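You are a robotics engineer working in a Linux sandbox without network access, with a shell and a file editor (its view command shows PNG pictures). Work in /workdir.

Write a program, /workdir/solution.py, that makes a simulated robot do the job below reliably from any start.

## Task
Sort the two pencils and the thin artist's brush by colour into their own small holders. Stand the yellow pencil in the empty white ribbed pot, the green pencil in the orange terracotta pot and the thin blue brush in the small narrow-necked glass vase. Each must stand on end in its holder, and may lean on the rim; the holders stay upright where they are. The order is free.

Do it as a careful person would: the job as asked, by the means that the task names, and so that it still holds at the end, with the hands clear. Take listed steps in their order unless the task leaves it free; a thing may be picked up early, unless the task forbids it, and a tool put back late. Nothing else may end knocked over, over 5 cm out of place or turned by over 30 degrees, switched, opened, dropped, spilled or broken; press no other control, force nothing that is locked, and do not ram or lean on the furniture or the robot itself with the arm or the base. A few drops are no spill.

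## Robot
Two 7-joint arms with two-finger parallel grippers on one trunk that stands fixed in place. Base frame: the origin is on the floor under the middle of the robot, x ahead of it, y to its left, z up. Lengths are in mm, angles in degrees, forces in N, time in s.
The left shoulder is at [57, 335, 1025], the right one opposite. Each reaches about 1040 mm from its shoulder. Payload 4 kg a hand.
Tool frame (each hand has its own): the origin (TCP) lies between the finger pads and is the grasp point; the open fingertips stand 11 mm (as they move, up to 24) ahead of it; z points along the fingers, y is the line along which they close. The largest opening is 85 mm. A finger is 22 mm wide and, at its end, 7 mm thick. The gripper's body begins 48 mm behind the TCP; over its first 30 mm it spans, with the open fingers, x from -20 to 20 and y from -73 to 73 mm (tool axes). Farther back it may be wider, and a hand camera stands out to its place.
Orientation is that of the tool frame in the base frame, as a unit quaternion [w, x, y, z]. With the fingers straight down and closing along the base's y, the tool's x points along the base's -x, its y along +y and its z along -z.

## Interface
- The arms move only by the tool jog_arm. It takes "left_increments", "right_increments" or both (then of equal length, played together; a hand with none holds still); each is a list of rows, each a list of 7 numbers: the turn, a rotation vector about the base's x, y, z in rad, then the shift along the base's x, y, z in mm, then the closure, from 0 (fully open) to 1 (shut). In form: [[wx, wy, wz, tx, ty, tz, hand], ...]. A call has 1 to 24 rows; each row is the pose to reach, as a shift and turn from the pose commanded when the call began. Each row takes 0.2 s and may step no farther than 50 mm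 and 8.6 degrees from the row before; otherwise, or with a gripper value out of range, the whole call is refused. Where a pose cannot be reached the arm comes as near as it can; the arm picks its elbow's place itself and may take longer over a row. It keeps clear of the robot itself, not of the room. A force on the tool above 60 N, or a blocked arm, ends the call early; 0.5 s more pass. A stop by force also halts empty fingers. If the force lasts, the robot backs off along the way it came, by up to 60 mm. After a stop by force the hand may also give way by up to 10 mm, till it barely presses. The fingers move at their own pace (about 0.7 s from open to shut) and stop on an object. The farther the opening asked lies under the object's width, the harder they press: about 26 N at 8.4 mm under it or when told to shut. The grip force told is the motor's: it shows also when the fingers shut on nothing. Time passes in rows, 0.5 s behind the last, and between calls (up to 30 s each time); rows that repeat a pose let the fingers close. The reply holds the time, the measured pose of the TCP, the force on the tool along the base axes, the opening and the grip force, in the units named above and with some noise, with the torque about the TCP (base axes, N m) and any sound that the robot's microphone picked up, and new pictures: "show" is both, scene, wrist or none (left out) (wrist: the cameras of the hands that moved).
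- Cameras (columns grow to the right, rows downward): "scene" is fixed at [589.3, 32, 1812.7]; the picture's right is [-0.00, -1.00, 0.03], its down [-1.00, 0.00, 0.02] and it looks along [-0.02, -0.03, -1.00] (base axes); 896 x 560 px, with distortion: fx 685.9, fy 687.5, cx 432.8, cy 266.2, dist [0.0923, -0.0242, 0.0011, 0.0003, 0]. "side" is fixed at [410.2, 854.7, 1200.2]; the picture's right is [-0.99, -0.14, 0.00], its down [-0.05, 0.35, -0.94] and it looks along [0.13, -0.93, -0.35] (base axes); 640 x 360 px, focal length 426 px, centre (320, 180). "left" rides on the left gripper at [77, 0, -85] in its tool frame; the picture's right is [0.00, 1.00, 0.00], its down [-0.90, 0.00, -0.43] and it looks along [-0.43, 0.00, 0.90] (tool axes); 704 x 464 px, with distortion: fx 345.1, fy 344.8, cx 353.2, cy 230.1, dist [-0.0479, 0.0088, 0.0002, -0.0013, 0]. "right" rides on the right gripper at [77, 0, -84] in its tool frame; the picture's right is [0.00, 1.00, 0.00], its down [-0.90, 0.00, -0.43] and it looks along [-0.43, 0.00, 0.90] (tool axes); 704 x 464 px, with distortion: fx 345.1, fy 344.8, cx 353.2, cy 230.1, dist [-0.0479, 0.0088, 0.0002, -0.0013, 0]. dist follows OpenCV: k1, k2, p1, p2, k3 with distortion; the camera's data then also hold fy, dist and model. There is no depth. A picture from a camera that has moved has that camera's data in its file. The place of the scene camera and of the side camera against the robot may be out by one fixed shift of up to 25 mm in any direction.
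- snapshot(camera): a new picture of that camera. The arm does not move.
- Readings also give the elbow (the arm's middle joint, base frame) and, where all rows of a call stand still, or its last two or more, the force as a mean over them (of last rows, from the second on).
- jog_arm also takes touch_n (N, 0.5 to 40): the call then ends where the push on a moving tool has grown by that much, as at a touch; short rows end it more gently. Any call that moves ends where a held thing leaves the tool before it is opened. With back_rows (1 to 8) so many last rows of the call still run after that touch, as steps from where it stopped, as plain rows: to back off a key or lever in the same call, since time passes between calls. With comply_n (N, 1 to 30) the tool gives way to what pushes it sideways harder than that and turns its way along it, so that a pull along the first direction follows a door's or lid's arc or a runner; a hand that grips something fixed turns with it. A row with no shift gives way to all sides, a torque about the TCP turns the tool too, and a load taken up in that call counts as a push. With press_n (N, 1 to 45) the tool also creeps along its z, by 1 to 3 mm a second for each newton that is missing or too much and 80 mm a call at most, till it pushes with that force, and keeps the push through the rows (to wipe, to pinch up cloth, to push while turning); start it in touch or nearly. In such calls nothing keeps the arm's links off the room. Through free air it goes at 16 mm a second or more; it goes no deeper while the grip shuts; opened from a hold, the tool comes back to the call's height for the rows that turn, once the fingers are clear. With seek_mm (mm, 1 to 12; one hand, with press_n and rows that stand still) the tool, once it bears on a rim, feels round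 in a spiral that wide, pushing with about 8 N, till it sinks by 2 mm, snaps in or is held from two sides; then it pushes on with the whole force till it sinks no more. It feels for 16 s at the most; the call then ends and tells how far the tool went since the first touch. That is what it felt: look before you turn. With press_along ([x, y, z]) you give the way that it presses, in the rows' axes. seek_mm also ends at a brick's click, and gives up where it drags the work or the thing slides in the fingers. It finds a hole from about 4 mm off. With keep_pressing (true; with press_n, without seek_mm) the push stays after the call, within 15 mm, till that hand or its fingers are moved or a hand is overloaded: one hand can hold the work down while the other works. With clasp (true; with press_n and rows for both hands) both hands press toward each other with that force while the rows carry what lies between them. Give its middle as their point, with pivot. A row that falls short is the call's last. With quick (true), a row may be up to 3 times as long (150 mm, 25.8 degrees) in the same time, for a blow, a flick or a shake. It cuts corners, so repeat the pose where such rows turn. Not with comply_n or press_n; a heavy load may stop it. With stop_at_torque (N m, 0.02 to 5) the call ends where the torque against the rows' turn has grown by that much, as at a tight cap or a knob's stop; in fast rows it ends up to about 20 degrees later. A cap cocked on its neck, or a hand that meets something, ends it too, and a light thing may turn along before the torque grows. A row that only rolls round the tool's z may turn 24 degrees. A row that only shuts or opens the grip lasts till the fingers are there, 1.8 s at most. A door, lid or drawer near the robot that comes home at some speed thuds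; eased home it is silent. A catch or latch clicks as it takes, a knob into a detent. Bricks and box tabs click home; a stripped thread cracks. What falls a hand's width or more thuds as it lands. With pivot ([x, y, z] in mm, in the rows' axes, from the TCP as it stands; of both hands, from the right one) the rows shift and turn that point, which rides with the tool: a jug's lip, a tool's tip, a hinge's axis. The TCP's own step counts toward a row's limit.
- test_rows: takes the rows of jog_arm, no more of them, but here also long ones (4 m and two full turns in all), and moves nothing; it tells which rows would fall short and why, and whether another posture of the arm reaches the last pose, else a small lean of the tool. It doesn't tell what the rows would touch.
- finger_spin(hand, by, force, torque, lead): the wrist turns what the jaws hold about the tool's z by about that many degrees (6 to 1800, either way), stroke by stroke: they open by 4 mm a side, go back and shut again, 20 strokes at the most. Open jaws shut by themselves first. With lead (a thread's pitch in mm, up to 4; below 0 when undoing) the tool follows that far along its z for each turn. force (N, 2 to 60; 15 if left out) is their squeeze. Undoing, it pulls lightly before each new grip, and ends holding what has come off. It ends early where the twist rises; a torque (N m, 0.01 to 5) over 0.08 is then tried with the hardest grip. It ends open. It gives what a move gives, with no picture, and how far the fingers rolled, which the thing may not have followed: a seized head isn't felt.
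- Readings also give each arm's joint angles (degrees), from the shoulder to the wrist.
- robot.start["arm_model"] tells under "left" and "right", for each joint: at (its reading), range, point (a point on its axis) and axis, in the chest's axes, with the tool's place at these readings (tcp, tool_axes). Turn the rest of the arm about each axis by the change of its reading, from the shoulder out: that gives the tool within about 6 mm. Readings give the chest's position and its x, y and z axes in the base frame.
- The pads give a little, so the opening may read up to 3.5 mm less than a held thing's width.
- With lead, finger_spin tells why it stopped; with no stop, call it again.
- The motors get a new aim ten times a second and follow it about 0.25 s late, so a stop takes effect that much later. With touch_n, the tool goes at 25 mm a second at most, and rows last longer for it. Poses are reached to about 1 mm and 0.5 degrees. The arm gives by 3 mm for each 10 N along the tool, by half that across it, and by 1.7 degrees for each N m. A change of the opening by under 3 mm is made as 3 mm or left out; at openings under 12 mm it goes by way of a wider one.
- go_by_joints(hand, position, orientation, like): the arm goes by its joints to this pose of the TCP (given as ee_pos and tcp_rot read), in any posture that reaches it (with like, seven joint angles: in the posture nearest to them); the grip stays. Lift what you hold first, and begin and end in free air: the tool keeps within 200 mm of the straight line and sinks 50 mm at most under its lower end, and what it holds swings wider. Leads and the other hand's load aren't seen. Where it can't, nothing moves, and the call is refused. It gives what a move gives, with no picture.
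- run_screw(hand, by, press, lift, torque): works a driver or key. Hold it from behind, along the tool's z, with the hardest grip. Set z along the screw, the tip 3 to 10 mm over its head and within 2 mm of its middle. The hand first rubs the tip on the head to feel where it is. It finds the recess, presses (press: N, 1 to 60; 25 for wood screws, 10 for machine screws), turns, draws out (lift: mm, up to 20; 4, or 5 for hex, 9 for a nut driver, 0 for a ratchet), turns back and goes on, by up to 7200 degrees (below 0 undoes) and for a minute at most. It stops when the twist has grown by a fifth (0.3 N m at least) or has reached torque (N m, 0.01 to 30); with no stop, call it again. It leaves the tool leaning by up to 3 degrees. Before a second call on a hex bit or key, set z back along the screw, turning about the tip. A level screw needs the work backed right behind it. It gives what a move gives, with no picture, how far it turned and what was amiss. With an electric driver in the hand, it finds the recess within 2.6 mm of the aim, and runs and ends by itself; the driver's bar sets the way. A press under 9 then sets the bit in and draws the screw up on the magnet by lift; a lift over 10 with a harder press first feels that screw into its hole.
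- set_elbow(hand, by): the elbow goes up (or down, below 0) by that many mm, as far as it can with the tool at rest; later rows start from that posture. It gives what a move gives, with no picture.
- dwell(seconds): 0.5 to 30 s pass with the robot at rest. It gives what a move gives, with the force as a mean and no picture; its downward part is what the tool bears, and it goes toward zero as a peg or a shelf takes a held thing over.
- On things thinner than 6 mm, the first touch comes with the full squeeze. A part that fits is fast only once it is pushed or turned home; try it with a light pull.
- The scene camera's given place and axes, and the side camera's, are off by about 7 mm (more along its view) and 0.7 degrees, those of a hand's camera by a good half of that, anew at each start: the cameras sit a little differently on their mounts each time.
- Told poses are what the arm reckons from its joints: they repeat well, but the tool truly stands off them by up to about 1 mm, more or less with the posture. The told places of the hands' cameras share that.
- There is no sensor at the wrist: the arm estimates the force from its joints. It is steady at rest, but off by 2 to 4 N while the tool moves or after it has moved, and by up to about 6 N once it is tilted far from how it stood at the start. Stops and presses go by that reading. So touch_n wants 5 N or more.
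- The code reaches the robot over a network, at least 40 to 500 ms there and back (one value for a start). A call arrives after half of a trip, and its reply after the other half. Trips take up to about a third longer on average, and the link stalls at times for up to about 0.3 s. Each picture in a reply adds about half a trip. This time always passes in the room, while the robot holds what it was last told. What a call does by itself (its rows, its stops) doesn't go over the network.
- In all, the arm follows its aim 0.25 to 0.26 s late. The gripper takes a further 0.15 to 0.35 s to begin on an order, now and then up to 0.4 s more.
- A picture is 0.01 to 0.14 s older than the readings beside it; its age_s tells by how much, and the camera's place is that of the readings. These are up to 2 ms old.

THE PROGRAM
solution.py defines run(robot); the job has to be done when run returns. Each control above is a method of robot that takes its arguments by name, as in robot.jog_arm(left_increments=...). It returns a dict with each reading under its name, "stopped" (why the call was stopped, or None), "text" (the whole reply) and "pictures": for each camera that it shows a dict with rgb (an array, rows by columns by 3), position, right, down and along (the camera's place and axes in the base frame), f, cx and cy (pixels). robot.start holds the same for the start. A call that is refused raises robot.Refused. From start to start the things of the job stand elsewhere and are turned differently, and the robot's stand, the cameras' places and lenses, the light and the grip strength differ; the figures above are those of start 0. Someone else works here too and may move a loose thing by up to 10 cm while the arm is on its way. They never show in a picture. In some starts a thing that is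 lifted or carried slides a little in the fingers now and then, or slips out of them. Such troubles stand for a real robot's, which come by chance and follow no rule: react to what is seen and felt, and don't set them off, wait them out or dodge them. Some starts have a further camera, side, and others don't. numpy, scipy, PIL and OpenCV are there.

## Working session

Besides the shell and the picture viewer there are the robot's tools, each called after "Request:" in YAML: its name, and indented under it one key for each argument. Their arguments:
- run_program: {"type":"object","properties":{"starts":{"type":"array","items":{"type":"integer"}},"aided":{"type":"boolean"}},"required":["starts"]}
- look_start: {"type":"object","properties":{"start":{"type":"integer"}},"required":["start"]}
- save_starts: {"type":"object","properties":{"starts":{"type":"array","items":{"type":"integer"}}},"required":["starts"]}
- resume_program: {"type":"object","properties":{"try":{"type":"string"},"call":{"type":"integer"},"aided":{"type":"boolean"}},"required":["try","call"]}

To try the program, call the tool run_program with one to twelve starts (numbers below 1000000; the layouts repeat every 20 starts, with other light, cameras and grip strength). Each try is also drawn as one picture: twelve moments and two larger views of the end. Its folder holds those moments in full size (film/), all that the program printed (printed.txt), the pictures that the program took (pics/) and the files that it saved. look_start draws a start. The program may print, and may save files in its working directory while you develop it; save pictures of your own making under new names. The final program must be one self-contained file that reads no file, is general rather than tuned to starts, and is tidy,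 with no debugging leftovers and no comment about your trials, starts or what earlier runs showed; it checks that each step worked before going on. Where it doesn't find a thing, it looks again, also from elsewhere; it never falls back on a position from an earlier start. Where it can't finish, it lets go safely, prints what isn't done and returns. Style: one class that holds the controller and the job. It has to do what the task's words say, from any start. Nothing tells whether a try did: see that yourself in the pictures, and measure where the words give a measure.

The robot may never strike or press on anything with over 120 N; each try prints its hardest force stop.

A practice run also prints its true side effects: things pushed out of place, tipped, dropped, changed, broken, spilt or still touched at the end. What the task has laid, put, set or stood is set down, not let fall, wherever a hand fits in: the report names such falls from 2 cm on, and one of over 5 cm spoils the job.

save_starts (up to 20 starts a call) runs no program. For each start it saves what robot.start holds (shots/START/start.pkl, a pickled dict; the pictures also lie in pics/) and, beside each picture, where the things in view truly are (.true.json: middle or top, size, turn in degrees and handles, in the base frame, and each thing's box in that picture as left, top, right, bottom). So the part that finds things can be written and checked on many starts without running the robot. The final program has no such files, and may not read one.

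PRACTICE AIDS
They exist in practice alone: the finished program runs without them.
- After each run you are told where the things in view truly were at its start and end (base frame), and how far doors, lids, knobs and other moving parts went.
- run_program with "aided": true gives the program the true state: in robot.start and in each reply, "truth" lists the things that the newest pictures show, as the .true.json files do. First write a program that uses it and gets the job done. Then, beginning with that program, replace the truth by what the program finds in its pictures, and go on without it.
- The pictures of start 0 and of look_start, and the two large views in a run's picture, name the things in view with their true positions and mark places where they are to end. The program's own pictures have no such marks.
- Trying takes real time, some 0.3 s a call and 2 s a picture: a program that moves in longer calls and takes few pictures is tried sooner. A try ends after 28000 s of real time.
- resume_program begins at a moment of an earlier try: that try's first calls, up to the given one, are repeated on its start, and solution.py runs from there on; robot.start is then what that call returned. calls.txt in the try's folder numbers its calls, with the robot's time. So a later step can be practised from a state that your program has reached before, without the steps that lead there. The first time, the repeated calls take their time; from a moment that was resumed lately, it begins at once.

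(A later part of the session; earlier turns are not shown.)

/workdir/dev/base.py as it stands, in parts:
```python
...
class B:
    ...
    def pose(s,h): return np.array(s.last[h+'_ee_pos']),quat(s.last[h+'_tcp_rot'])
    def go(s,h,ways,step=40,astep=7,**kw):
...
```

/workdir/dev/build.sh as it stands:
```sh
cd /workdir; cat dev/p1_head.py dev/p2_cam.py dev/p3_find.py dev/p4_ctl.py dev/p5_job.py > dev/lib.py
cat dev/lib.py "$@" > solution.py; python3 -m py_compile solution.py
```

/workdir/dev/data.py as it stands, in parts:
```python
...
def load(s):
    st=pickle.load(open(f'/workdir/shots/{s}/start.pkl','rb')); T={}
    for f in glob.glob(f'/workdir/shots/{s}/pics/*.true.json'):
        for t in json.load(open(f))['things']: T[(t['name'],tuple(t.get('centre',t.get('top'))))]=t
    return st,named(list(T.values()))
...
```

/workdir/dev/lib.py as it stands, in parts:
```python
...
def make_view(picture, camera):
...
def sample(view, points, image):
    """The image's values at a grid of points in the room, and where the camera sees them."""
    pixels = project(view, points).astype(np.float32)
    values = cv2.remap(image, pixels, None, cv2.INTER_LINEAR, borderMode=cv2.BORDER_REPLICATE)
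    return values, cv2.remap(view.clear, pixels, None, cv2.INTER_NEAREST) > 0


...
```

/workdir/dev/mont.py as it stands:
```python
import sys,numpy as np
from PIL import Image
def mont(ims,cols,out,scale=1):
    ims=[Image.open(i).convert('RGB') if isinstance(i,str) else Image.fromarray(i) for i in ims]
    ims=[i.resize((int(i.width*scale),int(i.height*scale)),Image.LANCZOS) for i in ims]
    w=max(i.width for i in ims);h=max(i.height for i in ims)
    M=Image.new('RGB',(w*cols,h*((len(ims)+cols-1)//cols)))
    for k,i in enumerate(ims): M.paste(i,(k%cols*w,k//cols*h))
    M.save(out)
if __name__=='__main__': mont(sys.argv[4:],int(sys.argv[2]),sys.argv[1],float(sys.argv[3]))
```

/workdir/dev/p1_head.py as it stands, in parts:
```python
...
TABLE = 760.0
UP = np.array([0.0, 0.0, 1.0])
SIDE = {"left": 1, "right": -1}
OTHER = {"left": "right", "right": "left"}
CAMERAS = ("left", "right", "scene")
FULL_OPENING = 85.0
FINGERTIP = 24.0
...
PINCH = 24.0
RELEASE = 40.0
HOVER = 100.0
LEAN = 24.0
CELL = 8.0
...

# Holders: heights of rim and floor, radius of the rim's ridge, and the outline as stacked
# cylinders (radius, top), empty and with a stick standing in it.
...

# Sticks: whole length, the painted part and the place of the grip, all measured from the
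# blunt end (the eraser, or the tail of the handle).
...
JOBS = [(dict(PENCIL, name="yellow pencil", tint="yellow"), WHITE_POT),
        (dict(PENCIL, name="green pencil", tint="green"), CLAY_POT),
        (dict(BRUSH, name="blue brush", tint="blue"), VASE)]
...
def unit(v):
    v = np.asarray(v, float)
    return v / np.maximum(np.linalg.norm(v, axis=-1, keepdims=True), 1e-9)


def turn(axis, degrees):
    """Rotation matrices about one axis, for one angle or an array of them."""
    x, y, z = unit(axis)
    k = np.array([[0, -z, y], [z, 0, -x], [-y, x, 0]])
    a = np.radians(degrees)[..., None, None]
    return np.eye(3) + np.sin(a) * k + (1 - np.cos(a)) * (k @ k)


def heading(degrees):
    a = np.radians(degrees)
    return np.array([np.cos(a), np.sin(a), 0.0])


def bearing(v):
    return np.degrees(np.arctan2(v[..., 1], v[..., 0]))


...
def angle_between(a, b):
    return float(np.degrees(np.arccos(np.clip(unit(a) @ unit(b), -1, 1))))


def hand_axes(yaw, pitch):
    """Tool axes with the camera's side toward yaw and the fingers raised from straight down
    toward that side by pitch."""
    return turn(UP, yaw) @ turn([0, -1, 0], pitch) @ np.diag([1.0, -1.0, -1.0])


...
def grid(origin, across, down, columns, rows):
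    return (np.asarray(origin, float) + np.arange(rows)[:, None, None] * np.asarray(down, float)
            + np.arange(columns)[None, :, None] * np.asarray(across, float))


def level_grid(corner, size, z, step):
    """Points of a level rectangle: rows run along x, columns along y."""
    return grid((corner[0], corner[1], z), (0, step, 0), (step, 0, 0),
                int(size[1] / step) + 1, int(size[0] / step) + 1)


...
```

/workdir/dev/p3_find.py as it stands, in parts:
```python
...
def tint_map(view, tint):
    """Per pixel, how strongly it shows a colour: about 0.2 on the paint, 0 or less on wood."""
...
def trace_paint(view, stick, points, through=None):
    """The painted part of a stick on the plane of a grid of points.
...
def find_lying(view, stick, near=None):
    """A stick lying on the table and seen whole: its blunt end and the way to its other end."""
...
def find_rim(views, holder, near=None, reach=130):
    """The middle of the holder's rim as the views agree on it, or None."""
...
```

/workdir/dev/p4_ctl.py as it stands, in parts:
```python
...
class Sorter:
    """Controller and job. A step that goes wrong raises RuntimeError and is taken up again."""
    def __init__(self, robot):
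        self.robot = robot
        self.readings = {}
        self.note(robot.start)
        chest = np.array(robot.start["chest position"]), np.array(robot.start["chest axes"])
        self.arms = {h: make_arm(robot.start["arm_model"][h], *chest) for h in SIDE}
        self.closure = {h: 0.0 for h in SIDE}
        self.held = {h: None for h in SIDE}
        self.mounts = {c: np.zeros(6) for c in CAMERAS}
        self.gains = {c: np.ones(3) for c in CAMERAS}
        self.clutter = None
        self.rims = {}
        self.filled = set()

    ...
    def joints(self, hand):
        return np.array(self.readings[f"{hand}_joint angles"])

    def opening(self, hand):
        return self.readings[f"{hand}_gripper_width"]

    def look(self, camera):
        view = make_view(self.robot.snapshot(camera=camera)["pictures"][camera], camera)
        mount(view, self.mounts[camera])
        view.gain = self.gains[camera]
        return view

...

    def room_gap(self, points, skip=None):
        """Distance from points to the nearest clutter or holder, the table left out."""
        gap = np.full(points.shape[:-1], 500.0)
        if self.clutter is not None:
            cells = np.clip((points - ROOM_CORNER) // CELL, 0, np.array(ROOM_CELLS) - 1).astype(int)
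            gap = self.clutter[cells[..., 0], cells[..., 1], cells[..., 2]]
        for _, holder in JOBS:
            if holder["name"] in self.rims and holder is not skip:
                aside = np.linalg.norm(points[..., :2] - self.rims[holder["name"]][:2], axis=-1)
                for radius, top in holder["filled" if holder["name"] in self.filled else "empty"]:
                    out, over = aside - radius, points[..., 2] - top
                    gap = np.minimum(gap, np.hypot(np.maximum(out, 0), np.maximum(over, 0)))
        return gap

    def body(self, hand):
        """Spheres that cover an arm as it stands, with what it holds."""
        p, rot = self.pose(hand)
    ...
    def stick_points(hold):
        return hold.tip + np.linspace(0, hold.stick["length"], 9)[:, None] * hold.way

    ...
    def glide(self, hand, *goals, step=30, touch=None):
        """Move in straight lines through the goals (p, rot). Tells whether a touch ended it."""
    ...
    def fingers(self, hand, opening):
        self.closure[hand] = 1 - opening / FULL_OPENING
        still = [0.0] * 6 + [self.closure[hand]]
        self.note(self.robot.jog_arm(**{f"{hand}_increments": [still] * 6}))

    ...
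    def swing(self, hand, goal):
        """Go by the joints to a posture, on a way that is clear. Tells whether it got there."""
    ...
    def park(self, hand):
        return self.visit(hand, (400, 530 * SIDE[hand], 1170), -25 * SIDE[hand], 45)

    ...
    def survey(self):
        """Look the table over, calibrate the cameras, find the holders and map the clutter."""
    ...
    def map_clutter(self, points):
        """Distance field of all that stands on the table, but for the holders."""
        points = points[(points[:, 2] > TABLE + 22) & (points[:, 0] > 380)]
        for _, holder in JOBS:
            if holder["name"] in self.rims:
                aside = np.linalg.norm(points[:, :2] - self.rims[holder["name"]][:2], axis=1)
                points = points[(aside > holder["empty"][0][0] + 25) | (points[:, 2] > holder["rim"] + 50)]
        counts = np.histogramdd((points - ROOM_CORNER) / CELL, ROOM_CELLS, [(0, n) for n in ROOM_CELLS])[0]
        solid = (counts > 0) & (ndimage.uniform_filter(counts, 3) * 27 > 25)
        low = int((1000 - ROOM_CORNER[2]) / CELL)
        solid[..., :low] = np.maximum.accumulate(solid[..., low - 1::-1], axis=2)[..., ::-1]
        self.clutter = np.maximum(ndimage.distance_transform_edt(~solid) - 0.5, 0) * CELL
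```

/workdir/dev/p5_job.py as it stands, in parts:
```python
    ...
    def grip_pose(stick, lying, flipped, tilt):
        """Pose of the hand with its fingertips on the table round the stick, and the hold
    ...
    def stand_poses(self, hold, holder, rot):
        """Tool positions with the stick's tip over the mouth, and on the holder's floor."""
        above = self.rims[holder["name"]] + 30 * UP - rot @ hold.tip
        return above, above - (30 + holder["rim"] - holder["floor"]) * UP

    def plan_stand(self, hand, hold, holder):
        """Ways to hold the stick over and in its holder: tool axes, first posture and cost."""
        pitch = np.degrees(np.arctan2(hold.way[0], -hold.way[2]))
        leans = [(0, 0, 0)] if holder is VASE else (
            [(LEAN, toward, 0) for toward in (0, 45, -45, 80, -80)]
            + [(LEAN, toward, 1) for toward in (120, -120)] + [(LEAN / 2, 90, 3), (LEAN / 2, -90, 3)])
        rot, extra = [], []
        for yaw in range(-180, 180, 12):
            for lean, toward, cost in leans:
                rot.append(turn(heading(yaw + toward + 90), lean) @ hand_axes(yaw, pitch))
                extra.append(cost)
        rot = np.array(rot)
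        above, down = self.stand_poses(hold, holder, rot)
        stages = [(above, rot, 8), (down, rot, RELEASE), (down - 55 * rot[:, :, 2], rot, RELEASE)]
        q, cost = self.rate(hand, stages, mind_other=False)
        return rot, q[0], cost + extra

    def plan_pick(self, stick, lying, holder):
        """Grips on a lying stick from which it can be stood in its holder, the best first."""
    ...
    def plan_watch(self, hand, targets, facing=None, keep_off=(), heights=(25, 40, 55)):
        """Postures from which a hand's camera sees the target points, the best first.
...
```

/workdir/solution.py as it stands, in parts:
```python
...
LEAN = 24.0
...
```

```bash
cd /workdir; head -14 runs/005_start0/printed.txt | cut -c1-250;  cat runs/005_start0/calls.txt | awk '{printf "%s %s; ",$2,substr($4,1,4)}'; cat > dev/logs.py <<'E'
import pickle,sys,glob; sys.path.insert(0,'/workdir/dev')
from lib import *
from mont import mont
np.set_printoptions(suppress=True,linewidth=200,precision=1)
def fat(d):
    v=Record(**d); v.rgb=cv2.imdecode(v.rgb,1)
    v.clear=make_view(dict(rgb=v.rgb,position=v.position,right=v.axes[:,0],down=v.axes[:,1],along=v.axes[:,2],f=v.focal[0],cx=v.centre[0],cy=v.centre[1]),v.camera).clear
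    return v
def loadlog(d):
    L=pickle.load(open(f'/workdir/runs/{d}/log.pkl','rb'))
    L['views']=[fat(v) for v in L['views']]; L['survey']=[fat(v) for v in L['survey']]; return L
def lab(v):
    im=v.rgb.copy(); cv2.putText(im,f'{v.n} {v.camera} {v.tag} {v.clock}',(4,18),0,.6,(255,255,0),2); return im
if __name__=='__main__':
    L=loadlog(sys.argv[1])
    if len(sys.argv)==2: print([(v.n,v.camera[0],v.tag,v.clock) for v in L['views']])
    else: mont([lab(L['views'][int(i)]) for i in sys.argv[4:]],int(sys.argv[2]),'/workdir/v.png',float(sys.argv[3]))
E
python3 dev/logs.py 005_start0;python3 dev/logs.py 005_start0 3 .7 13 14 16 17 18 19 20 22 23 25 
```

```text
   go differs left [-24.1  -0.9   0.  110.4 -45.3  29.8  68. ] [ -5.2  -1.5  18.6 110.9 -44.4  29.6  67.4]
   go differs right [-24.2  -0.9  -0.1 110.3 -45.6  30.   68.3] [ -6.9  -1.4  16.8 110.8 -44.9  29.5  67.6]
   go differs right [-64.2   2.1  -0.   98.2 -45.5  82.1  96.8] [-56.2   1.9   8.3  98.4 -45.8  82.3  97. ]
survey 70.4 cpu 30 15 {'white ribbed pot': array([775.2, 104. , 852. ]), 'terracotta pot': array([789.9, -53.9, 857. ]), 'glass vase': array([ 457.5, -223.2,  909. ])}
== yellow pencil 8 [584.5 272.8 763.8] 101.0
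[('left', False, 10, np.float64(0.7)), ('left', False, 20, np.float64(0.7)), ('left', True, 20, np.float64(1.0)), ('left', True, 10, np.float64(1.1)), ('left', False, 30, np.float64(1.4))] 0.7
swing True 108.2
near (array([583.5, 270.9, 763.8]), np.float64(102.2))
pre [-0.2  1.   7.4] [-1.4, -0.5, -1.7] 24.1
   STOP 113.3 stopped in row 7 (left hand): the force on the tool changed by as much as was asked; the commanded pose now lies on the row's line, as far along as the tool got
touch True [ 0.7 -0.6 -0.3] [-0.9, 1.2, -0.2]
shut 0.0 21.1 [ 0.7 -0.6 -0.3] [-1.5, 0.5, 0.1]
FAIL the yellow pencil has slipped out of the fingers 118.0 []
== green pencil 8 [585.1  38.8 763.8] -54.0
3.7 jog_; 7.6 go_b; 7.9 snap; 12.6 go_b; 17.1 go_b; 17.4 snap; 19.1 jog_; 19.4 snap; 22.8 go_b; 25.9 go_b; 26.2 snap; 27.9 jog_; 28.2 snap; 32.0 go_b; 35.7 go_b; 36.0 snap; 39.2 go_b; 42.2 go_b; 42.5 snap; 47.2 go_b; 51.7 go_b; 52.0 snap; 53.7 jog_; 54.0 snap; 57.4 go_b; 60.5 go_b; 60.8 snap; 62.7 jog_; 63.0 snap; 66.8 go_b; 70.4 go_b; 70.7 snap; 71.2 snap; 100.0 go_b; 104.1 go_b; 108.2 go_b; 108.5 snap; 110.9 jog_; 113.3 jog_; 115.9 jog_; 116.2 snap; 118.0 jog_; 118.3 snap; 121.2 jog_; 125.3 go_b; 129.3 go_b; 133.4 go_b; 139.2 go_b; 143.1 go_b; 146.8 go_b; 147.2 snap; 149.6 jog_; 152.2 jog_; 154.8 jog_; 155.0 snap; 156.6 jog_; 158.6 jog_; 158.9 snap; 161.7 go_b; 164.2 go_b; 168.2 go_b; 168.5 snap; 168.9 snap; 170.9 jog_; 171.2 snap; 174.0 jog_; 174.3 snap; 178.4 jog_; 178.7 snap; 181.3 jog_; 181.6 snap; 184.7 jog_; 187.5 jog_; 187.8 snap; 191.8 go_b; 195.7 go_b; 199.5 go_b; 203.3 go_b; [(0, 'l', 'survey', 7.6), (1, 'l', 'survey', 17.1), (2, 'l', 'survey', 19.1), (3, 'l', 'survey', 25.9), (4, 'l', 'survey', 27.9), (5, 'l', 'survey', 35.7), (6, 'r', 'survey', 42.2), (7, 'r', 'survey', 51.7), (8, 'r',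 'survey', 53.7), (9, 'r', 'survey', 60.5), (10, 'r', 'survey', 62.7), (11, 'r', 'survey', 70.4), (12, 's', 'survey', 70.4), (13, 'l', 'work', 108.2), (14, 'l', 'work', 115.9), (15, 's', 'work', 118.0), (16, 'r', 'work', 146.8), (17, 'r', 'work', 154.8), (18, 'r', 'work', 158.6), (19, 'l', 'work', 168.2), (20, 'r', 'work', 168.2), (21, 'l', 'work', 170.9), (22, 'l', 'work', 174.0), (23, 'l', 'work', 178.4), (24, 'l', 'work', 181.3), (25, 'l', 'work', 187.5)]
```

View /workdir/v.png

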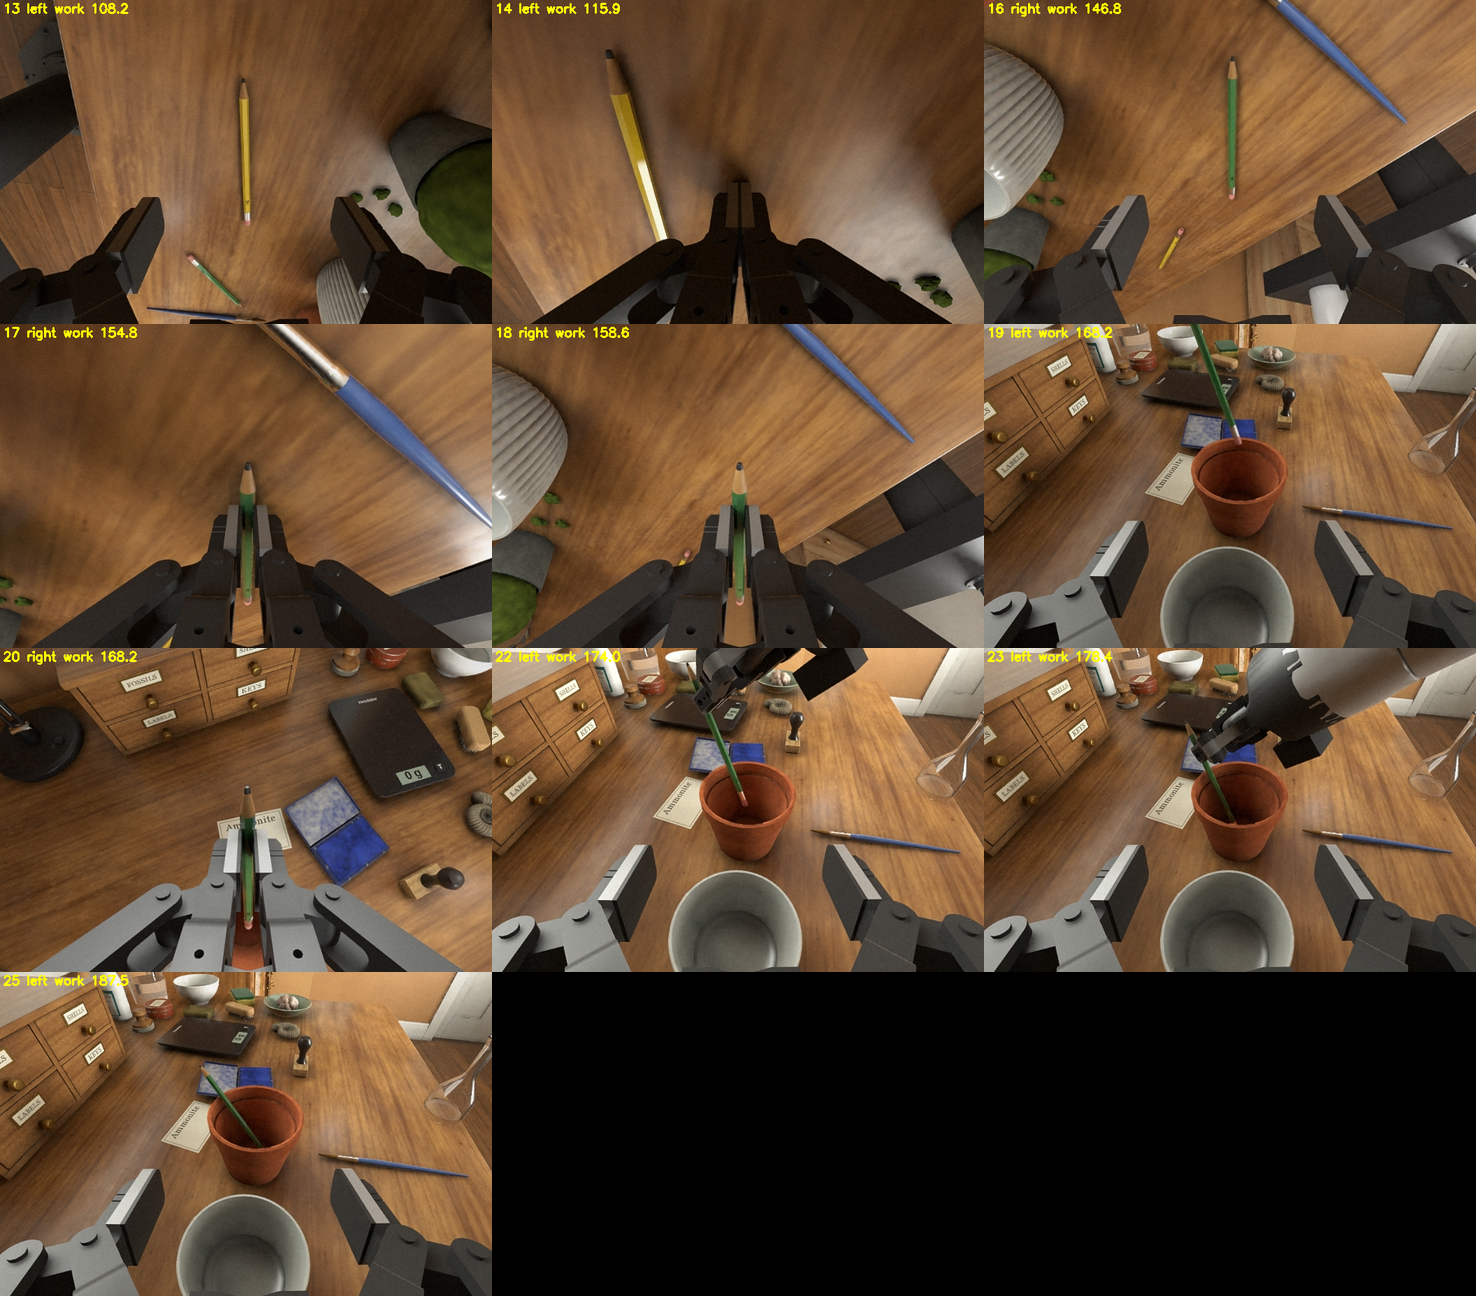

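```bash
cd /workdir; grep -n " 170.9 " runs/005_start0/calls.txt; cat > dev/lean.py <<'E'
def run(robot):
    b=B(robot); h='right'; b.grip[h]=1.
    p,R=b.pose(h); tip=np.array([-127.8,0,69.5]); way=-np.array([-np.cos(np.radians(20)),0,np.sin(np.radians(20))])
    a=R@way; d=np.r_[a[:2],0]; d/=np.linalg.norm(d); ax=np.cross([0,0,1],d)
    R2=Rot.from_rotvec(ax*(np.radians(LEAN)-np.arccos(a[2]))).as_matrix()@R
    c=np.array([789.5,-54,767.])+d*OFF
    P=c-R2@tip
    b.go(h,[(P+[0,0,100]-d*OFF,R2),(P+[0,0,60]-d*OFF,R2),(P+[0,0,10],R2)],step=10,astep=3,show='none')
    b.go(h,[(P+[0,0,-6],R2)],step=2,touch_n=6)
    def t(): print([(t['centre'],t['yaw'],t['tilt']) for t in robot.snapshot(camera='left')['truth'] if t['name']=='pencil' and t['centre'][2]>780])
    t()
    robot.jog_arm(right_increments=[[0,0,0,0,0,0,.6]]*6); b.grip[h]=.6; t()
    p,R=b.pose(h); b.go(h,[(p-R[:,2]*60,R)],step=10); t(); robot.dwell(seconds=20); t(); robot.dwell(seconds=30); t()
E
(cat dev/base.py; echo "LEAN=14;OFF=22"; cat dev/lean.py) > solution.py
```

```text
64:64 170.9 s jog_arm
```

Request:
resume_program:
  try: "runs/005_start0"
  call: 64
  aided: true

```text
start 0: the program ran to its end; ended at 236 s after 11 calls; force stops 0; side effects: none; picture: runs/006_start0/film.png
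truly, at the start (base frame, mm): pencil middle [583.0, 273.0, 764.0], turned 102.0 degrees; ribbed pot middle [775.0, 104.0, 807.0], turned -91.0 degrees; pencil middle [584.0, 39.0, 764.0], turned -55.0 degrees; spare pot top [789.0, -54.0, 767.0], turned 173.0 degrees; art brush middle [580.0, -80.0, 765.0], turned 0.0 degrees; bud vase top [457.0, -224.0, 772.0], turned -62.0 degrees; small moss ball middle [745.0, 335.0, 850.0], turned -90.0 degrees; moss crumb middle [714.0, 253.0, 763.0], turned -22.0 degrees; grey pot middle [745.0, 335.0, 791.0], turned -90.0 degrees; bud vase middle [457.0, -224.0, 835.0], turned -62.0 degrees; moss crumb middle [732.0, 203.0, 764.0], turned -59.0 degrees; moss crumb middle [740.0, 265.0, 764.0], turned 2.0 degrees; moss crumb middle [770.0, 244.0, 764.0], turned -75.0 degrees; hand vacuum power button middle [766.0, 533.0, 912.0], slid to -0.0 (shut 0.0, open 2.0); moss crumb middle [792.0, 279.0, 764.0], turned 8.0 degrees
truly, at the end (base frame, mm): pencil middle [529.0, 302.0, 764.0], turned 103.0 degrees; ribbed pot middle [775.0, 104.0, 807.0], turned -91.0 degrees; pencil middle [831.0, -74.0, 851.0], turned -21.0 degrees; spare pot top [789.0, -54.0, 767.0], turned 173.0 degrees; art brush middle [580.0, -80.0, 765.0], turned 0.0 degrees; bud vase top [457.0, -224.0, 772.0], turned -62.0 degrees; terracotta pot middle [789.0, -54.0, 809.0], turned 173.0 degrees; moss crumb middle [732.0, 203.0, 764.0], turned -59.0 degrees; ammonite label card middle [900.0, -115.0, 760.0], turned -101.0 degrees; moss crumb middle [714.0, 253.0, 763.0], turned -22.0 degrees; moss crumb middle [740.0, 265.0, 764.0], turned 2.0 degrees; small moss ball middle [745.0, 335.0, 850.0], turned -90.0 degrees; ink pad middle [815.0,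 -245.0, 766.0], turned -81.0 degrees; ink pad lid middle [890.0, -233.0, 775.0], turned to 172.0 degrees (shut 0.0, open 172.0); grey pot middle [745.0, 335.0, 791.0], turned -90.0 degrees; rubber stamp middle [725.0, -320.0, 799.0], turned -90.0 degrees
truly, parts that move: hand vacuum power button slides from 0 (shut) to 2 (open) mm: -0 at the start, -0 to -0 on the way, -0 at the end; ink pad lid turns from 0 (shut) to 172 (open) degrees: 172 at the start, 172 to 172 on the way, 172 at the end; specimen scale tare button slides from 0 (shut) to 2 (open) mm: -0 at the start, -0 to -0 on the way, -0 at the end; fossils drawer slides from 0 (shut) to 150 (open) mm: 0 at the start, 0 to 0 on the way, 0 at the end
right t 174.6 err [ 0.3 -0.4 -0. ] 0.4 None [40.7, 59.8, 14.7, 57.8, 52.8, 44.4, -93.7] [340.1, -97.1, 1235.0] [-0.6, 0.2, 1.6] 7.6
right t 177.3 err [-0.2  1.3  6. ] 0.47 stopped in row 8 (right hand): the force on the tool changed by as much as was asked; the commanded pose now lies on the row's line, as far along as the tool got [41.4, 60.5, 15.9, 58.9, 53.6, 42.8, -95.9] [339.1, -91.1, 1230.0] [0.1, -0.8, 1.6] 6.9
[([830.0, -73.0, 851.0], -19.0, 76)]
[([831.0, -74.0, 851.0], -21.0, 75)]
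right t 182.8 err [-0.2 -0.6 -0.6] 0.0 None [46.5, 54.7, 16.9, 65.6, 53.8, 45.0, -98.2] [301.0, -83.7, 1265.9] [1.5, -0.3, -2.2] 34.0
[([831.0, -74.0, 851.0], -21.0, 75)]
[([831.0, -74.0, 851.0], -21.0, 75)]
[([831.0, -74.0, 851.0], -21.0, 75)]
```

```bash
cd /workdir; python3 - <<'E'
s=open('dev/p1_head.py').read()
s=s.replace("LEAN = 24.0","LEAN = 13.0\nFOOT_OFFSET = 22.0")
a=s.index("# Holders:"); b=s.index("# Sticks:")
s=s[:a]+'''# Holders: heights of rim and floor, radii of the rim's ridge, of the mouth and of the floor,
# and the outline as stacked cylinders (radius, top).
WHITE_POT = dict(name="white ribbed pot", tint="grey", rim=852.0, floor=769.0, ring=51.0,
                 mouth=49.0, base=42.0, outline=[(56, 853)])
CLAY_POT = dict(name="terracotta pot", tint="clay", rim=857.0, floor=767.0, ring=56.0,
                mouth=51.0, base=33.0, outline=[(59, 858)])
VASE = dict(name="glass vase", tint=None, rim=909.0, floor=772.0, ring=10.8,
            mouth=8.0, base=24.0, outline=[(35, 815), (24, 845), (13, 910)])

'''+s[b:]
open('dev/p1_head.py','w').write(s)
s=open('dev/p4_ctl.py').read()
s=s.replace('''holder["filled" if holder["name"] in self.filled else "empty"]''','holder["outline"]').replace('holder["empty"]','holder["outline"]')
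s=s.replace('''np.maximum(over, 0)))
        return gap''','''np.maximum(over, 0)))
        for foot, top in self.standing.values():
            along = np.clip((points - foot) @ (top - foot) / ((top - foot) @ (top - foot)), 0, 1)
            gap = np.minimum(gap, np.linalg.norm(points - foot - along[..., None] * (top - foot), axis=-1) - 14)
        return gap''').replace("self.filled = set()","self.standing = {}").replace("points, skip=None","points").replace(" and holder is not skip","")
open('dev/p4_ctl.py','w').write(s)
s=open('dev/p5_job.py').read()
s=s.replace('''        above = self.rims[holder["name"]] + 30 * UP - rot @ hold.tip
''','''        lean = (rot @ hold.way) * (1, 1, 0) / np.sin(np.radians(LEAN)) * (holder is not VASE)
        above = self.rims[holder["name"]] + 30 * UP + FOOT_OFFSET * lean - rot @ hold.tip
''')
a=s.index("        leans = [(0, 0, 0)]"); b=s.index("        rot = np.array(rot)")
s=s[:a]+'''        leans = [(0, 0)] if holder is VASE else [(LEAN, toward) for toward in (0, 45, -45, 90, -90, 180)]
        rot, extra = [], []
        for yaw in range(-180, 180, 12):
            for lean, toward in leans:
                rot.append(turn(heading(yaw + toward + 90), lean) @ hand_axes(yaw, pitch))
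                extra.append(abs(toward) / 200)
'''+s[b:]
open('dev/p5_job.py','w').write(s)
E
cat >> dev/p3_find.py <<'E'


def find_standing(views, stick, holder, rim):
    """Foot and top of the stick if two views show it standing in the holder, else None."""
    slack = holder["mouth"] - stick["radius"]
    feet = level_grid(-np.full(2, holder["base"]), (2 * holder["base"],) * 2, 0, holder["base"] / 7)
    feet = feet[np.linalg.norm(feet, axis=-1) <= holder["base"]] + (rim[0], rim[1], holder["floor"])
    rests = rim + slack * np.array([heading(a) for a in np.arange(0, 360, 4 if slack > 10 else 45)])
    ways = unit(rests[None] - feet[:, None]).reshape(-1, 3)
    feet = np.repeat(feet, len(rests), axis=0)
    start, stop = stick["paint"]
    along = np.linspace(start + 4, stop - 12, 24) if stick["reversible"] else np.linspace(70, stop - 4, 24)
    points = feet[:, None] + along[:, None] * ways[:, None]
    scores = []
    for view in views:
        size = int(view.focal[0] * 9 / np.linalg.norm(rim - view.position)) * 2 + 3
        image = tint_map(view, stick["tint"])
        thin = np.minimum(cv2.morphologyEx(image, cv2.MORPH_TOPHAT, np.ones((size, size))), image + 0.03)
        values, seen = sample(view, points, np.clip(cv2.GaussianBlur(cv2.dilate(thin, np.ones((3, 3))), (0, 0), 1) / 0.08, 0, 1))
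        if holder["tint"] is not None:
            sight = view.position - points
            crossing = points + sight * ((rim[2] - points[..., 2]) / sight[..., 2])[..., None]
            seen &= (points[..., 2] > rim[2]) | (np.linalg.norm(crossing - rim, axis=-1) < holder["mouth"])
        scores.append((values * seen).sum(1) / (seen.sum(1) + 1.5))
    scores = np.sort(scores, axis=0)[::-1]
    best = (scores[1] + 0.3 * scores.sum(0)).argmax()
    if scores[1, best] < 0.6:
        return None
    return feet[best], feet[best] + stick["length"] * ways[best]
E
cat > dev/p6_job.py <<'E'

    # ------------------------------------------------------------------------ looking

    def overview(self):
        """Pictures of the table with both arms out of the way; follows holders that moved."""
        for hand in SIDE:
            self.park(hand)
        views = [self.look(camera) for camera in CAMERAS]
        for _, holder in JOBS:
            self.follow_holder(views, holder)
        return views

    def follow_holder(self, views, holder):
        """Update a holder's place from new views. Tells whether they show it."""
        known = self.rims.get(holder["name"])
        if known is not None:
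            rim = find_rim(views, holder, known, reach=8)
            if rim is not None and np.linalg.norm(rim.centre - known) < 4:
                return True
        rim = find_rim(views, holder, known)
        if rim is None or (rim.count < 2 and rim.best < 0.5):
            return False
        self.rims[holder["name"]] = rim.centre
        return True

    def search(self):
        """Yield closer pictures of the table, patch by patch."""
        for hand, x, y in (("left", 500, 200), ("right", 500, -200), ("right", 780, -100),
                           ("left", 780, 200), ("left", 980, 50), ("right", 550, -500), ("left", 520, 480)):
            if self.park(OTHER[hand]) and self.watch(hand, np.array([[x, y, TABLE + 100.0]]), heights=(60, 80)):
                yield self.look(hand)

    def watch(self, hand, targets, **demands):
        """Bring a hand's camera to where it sees the targets. Tells whether it got there."""
        return any(self.swing(hand, q) for q in self.plan_watch(hand, targets, **demands)[:4])

    def locate_holder(self, views, holder):
        if self.follow_holder(views, holder):
            return
        views = list(views)
        for view in self.search():
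            views.append(view)
            rim = find_rim(views, holder)
            if rim is not None and rim.count >= 2:
                self.rims[holder["name"]] = rim.centre
                return
        raise RuntimeError(f"the {holder['name']} is nowhere to be seen")

    def locate_stick(self, views, stick):
        found = [lying for lying in (find_lying(view, stick) for view in views) if lying is not None]
        if found:
            return min(found, key=lambda lying: lying.blur)
        for view in self.search():
            lying = find_lying(view, stick)
            if lying is not None:
                return lying
        raise RuntimeError(f"the {stick['name']} is nowhere to be seen")

    def look_between_fingers(self, hand, stick, lying, flipped):
        """The lying stick's place from close up, by the end of its paint next to the grip."""
        view = self.look(hand)
        view.clear[2:-2, 2:-2] = 255
        way = -lying.way if flipped else lying.way
        at = stick["paint"][0 if flipped else 1]
        expected = lying.blunt + lying.way * at
        side = np.cross(UP, way)
        paint = trace_paint(view, stick, grid(expected - 150 * way - 30 * side, way, side, 190, 60), expected)
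        if paint is None:
            return None
        low, high = sorted(paint.ends, key=lambda end: end @ way)
        if np.linalg.norm(high - expected) > 9 or angle_between(high - low, way) > 6:
            return None
        way = unit(high - low) * (-1 if flipped else 1)
        return Record(blunt=high - way * at, way=way, middle=high + way * (stick["length"] / 2 - at))

    def measure_hold(self, hand, view):
        """Update how the stick sits in the fingers from the other hand's picture."""
        hold = self.held[hand]
        stick = hold.stick
        p, rot = self.pose(hand)
        pinch = np.array([0, 0, FINGERTIP - 5])
        points = grid(p + rot @ (-230, 0, -130), rot[:, 2], rot[:, 0], 350, 240)
        paint = trace_paint(view, stick, points, p + rot @ pinch)
        if paint is None:
            return False
        ends = (paint.ends - p) @ rot
        far = int(np.linalg.norm(ends - pinch, axis=1).argmax())
        way = unit(ends[1 - far] - ends[far])
        bare = stick["length"] - stick["paint"][1] if hold.flipped else stick["paint"][0]
        tip = ends[far] - way * bare
        if (not paint.closed[far] or paint.length < 60 or np.linalg.norm(np.cross(pinch - tip, way)) > 18
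                or not 90 < (pinch - tip) @ way < stick["length"]):
            return False
        hold.tip, hold.way = tip, way
        return True

    # ------------------------------------------------------------------------ picking

    def pick(self, stick, lying, holder):
        """Pinch the stick and lift it. Gives the hand that holds it."""
        for plan in self.plan_pick(stick, lying, holder)[:4]:
            if self.park(OTHER[plan.hand]) and self.swing(plan.hand, plan.hover):
                break
        else:
            raise RuntimeError(f"there is no way to grip the {stick['name']}")
        hand = plan.hand
        moved = RuntimeError(f"the {stick['name']} is not where it was seen")
        closer = find_lying(self.look(hand), stick, lying.middle)
        if closer is None or np.linalg.norm(closer.blunt - lying.blunt) > 15 or angle_between(closer.way, lying.way) > 8:
            raise moved
        p, rot, _ = self.grip_pose(stick, closer, plan.flipped, plan.tilt)
        self.closure[hand] = 1 - PINCH / FULL_OPENING
        self.glide(hand, (p + 60 * UP, rot), (p + 16 * UP, rot), step=12)
        lying = self.look_between_fingers(hand, stick, closer, plan.flipped)
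        if lying is None:
            raise moved
        p, rot, hold = self.grip_pose(stick, lying, plan.flipped, plan.tilt)
        self.glide(hand, (p + 13 * UP, rot), step=6)
        if not self.lower(hand, p, rot, 3):
            raise RuntimeError(f"the fingers did not come down on the table round the {stick['name']}")
        self.fingers(hand, 0)
        if not 3 < self.opening(hand) < 12 or self.look_between_fingers(hand, stick, lying, plan.flipped) is None:
            raise RuntimeError(f"the fingers missed the {stick['name']}")
        self.held[hand] = hold
        self.glide(hand, (p + 15 * UP, rot), step=5)
        self.glide(hand, (p + HOVER * UP, rot), step=15)
        return hand

    def lower(self, hand, p, rot, tolerance):
        """Go down gently to a touch. Tells whether it came at the height of p."""
        height = np.inf
        for _ in range(4):
            touched = self.glide(hand, (p - (tolerance + 3) * UP, rot), step=4, touch=6)
            before, height = height, self.pose(hand)[0][2] - p[2]
            if not touched or height < tolerance or before - height < 1.5:
                break
        return touched and height < tolerance

    # ------------------------------------------------------------------------ standing

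    def carry(self, hand, holder):
        """Turn the stick upright over its holder. Gives the tool's axes there."""
        rot, q, cost = self.plan_stand(hand, self.held[hand], holder)
        cost = cost + (((q - self.joints(hand)) / 150) ** 2).sum(-1)
        for i in np.argsort(cost)[:5]:
            if np.isfinite(cost[i]) and self.swing(hand, q[i]):
                return rot[i]
        raise RuntimeError(f"there is no way to the {holder['name']}")

    def aim(self, hand, holder, rot):
        """Line the stick up over the mouth by the other hand's camera. Gives the tool's axes."""
        hold, helper = self.held[hand], OTHER[hand]
        wanted = rot @ hold.way
        p, now = self.pose(hand)
        targets = np.array([self.rims[holder["name"]] + 5 * UP, p + now @ hold.tip,
                            p + now @ (hold.tip + 110 * hold.way)])
        spots = self.plan_watch(helper, targets, now[:, 1], [-150 * UP, -150 * UP - 60 * now[:, 2]], (35, 45, 55))
        for spot in spots[:12:3]:
            if not self.swing(helper, spot):
                continue
            for _ in range(5):
                view = self.look(helper)
                rim = find_rim([view], holder, self.rims[holder["name"]])
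                if rim is None or not self.measure_hold(hand, view):
                    break
                self.rims[holder["name"]] = rim.centre
                rot = Rotation.align_vectors([wanted], [rot @ hold.way])[0].as_matrix() @ rot
                above = self.stand_poses(hold, holder, rot)[0] - 14 * UP
                p, now = self.pose(hand)
                miss = above + rot @ hold.tip - p - now @ hold.tip
                if np.linalg.norm(miss) < 2 and angle_between(now @ hold.way, wanted) < 1.5:
                    return rot
                lift = min(np.linalg.norm(miss[:2]), 20) * UP
                self.glide(hand, (above + lift, rot), (above, rot), step=8)
        raise RuntimeError(f"the {hold.stick['name']} could not be lined up with the {holder['name']}")

    def insert(self, hand, holder, rot):
        """Lower the stick till it stands on the holder's floor, let go and draw back."""
        hold = self.held[hand]
        above, down = self.stand_poses(hold, holder, rot)
        self.glide(hand, (above - 50 * UP, rot), step=4, touch=6)
        self.look(OTHER[hand])
        if not self.lower(hand, down, rot, 7):
            self.glide(hand, (above, rot), step=8)
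            raise RuntimeError(f"the {hold.stick['name']} did not reach the floor of the {holder['name']}")
        self.look(OTHER[hand])
        self.held[hand] = None
        self.fingers(hand, RELEASE)
        p = self.pose(hand)[0]
        self.standing[hold.stick["name"]] = (p + rot @ hold.tip, p + rot @ self.stick_points(hold)[-1])
        self.glide(hand, (p - 55 * rot[:, 2], rot), (p - 70 * rot[:, 2] + 80 * UP, rot), step=12)
        self.fingers(hand, FULL_OPENING)
        self.confirm([self.look(camera) for camera in CAMERAS], hold.stick, holder)

    def confirm(self, views, stick, holder):
        found = find_standing(views, stick, holder, self.rims[holder["name"]])
        if found is None:
            self.standing.pop(stick["name"], None)
        else:
            self.standing[stick["name"]] = found
        return found is not None

    def recover(self):
        """Bring both hands, open, to a safe height."""
        for hand in SIDE:
            p, rot = self.pose(hand)
            if p[2] < TABLE + 70:
                self.fingers(hand, PINCH)
                self.glide(hand, (p + HOVER * UP, rot), step=20)
            if self.held[hand] is None and self.opening(hand) < 80:
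                self.fingers(hand, FULL_OPENING)

    # ------------------------------------------------------------------------ the whole job

    def work(self):
        self.survey()
        for stick, holder in JOBS:
            for _ in range(4):
                try:
                    views = self.overview()
                    self.locate_holder(views, holder)
                    hand = self.pick(stick, self.locate_stick(views, stick), holder)
                    self.insert(hand, holder, self.aim(hand, holder, self.carry(hand, holder)))
                except RuntimeError as trouble:
                    print(f"Trying again: {trouble}.")
                    if any(self.held.values()):
                        return
                    self.recover()
                if stick["name"] in self.standing:
                    break
        views = self.overview()
        for stick, holder in JOBS:
            print(stick["name"], self.confirm(views, stick, holder))
E
sed -i 's#dev/p5_job.py >#dev/p5_job.py dev/p6_job.py >#' dev/build.sh
cat > dev/trace.py <<'E'

def tr(T):
    return [(t['name'][:3],[int(x) for x in t['centre']],int(t['yaw']),t['tilt']) for t in T or [] if t['name'] in('pencil','art brush') and t['centre'][2]>767]
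def wrapm(name,fmt):
    f=getattr(Sorter,name)
    def g(s,*a,**k):
        try: r=f(s,*a,**k)
        except RuntimeError as e: print(f' {s.clock} {name} raised {e}'); raise
        print(f' {s.clock} {name}',fmt(s,a,r)); return r
    setattr(Sorter,name,g)
def hs(s,h):
    H=s.held[h]
    if H is None: return None
    p,R=s.pose(h); return f'w={s.opening(h)} tip {H.tip[::2]} ang {np.degrees(np.arctan2(H.way[0],-H.way[2])):.1f} mid {p+R@(H.tip+H.way*H.stick["length"]/2)}'
LY=lambda r: r and f'{r.middle} {bearing(r.way):.1f}'
wrapm('locate_stick',lambda s,a,r:(a[1]['tint'],LY(r)))
wrapm('plan_pick',lambda s,a,r:[(p.hand[0],int(p.flipped),p.tilt,round(float(p.cost),1)) for p in r[:4]])
wrapm('look_between_fingers',lambda s,a,r:LY(r))
wrapm('lower',lambda s,a,r:(bool(r),s.pose(a[0])[0]-a[1]))
wrapm('pick',lambda s,a,r:hs(s,r))
wrapm('carry',lambda s,a,r:(hs(s,a[0]),r[:,2].round(2).tolist()))
wrapm('measure_hold',lambda s,a,r:(r,hs(s,a[0]),tr(a[1].truth),a[1].n))
wrapm('aim',lambda s,a,r:s.rims[a[1]['name']])
wrapm('confirm',lambda s,a,r:(a[1]['tint'],r and (np.mean(s.standing[a[1]['name']],0),round(angle_between(np.diff(s.standing[a[1]['name']],axis=0)[0],UP))),tr(a[0][-1].truth)))
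_n2=Sorter.note
def n3(s,r):
    if r.get('stopped') and 'as much as was asked' in r['stopped']:
        s.clock=r['clock']; return _note(s,r)
    return _n2(s,r)
Sorter.note=n3
E
sed -i 's/>8: print(.   go differs/>30: print('"'"'   go differs/' dev/dbg.py
sh dev/build.sh dev/dbg.py dev/trace.py
cat > dev/show.sh <<'E'
for d in "$@"; do for e in /workdir/runs/$d; do echo "#### $e"; sed 's/array(//g;s/np.float64//g;s/),/,/g' $e/printed.txt | cut -c1-${W:-230}; done; done
E
```

```text
(no output)
```

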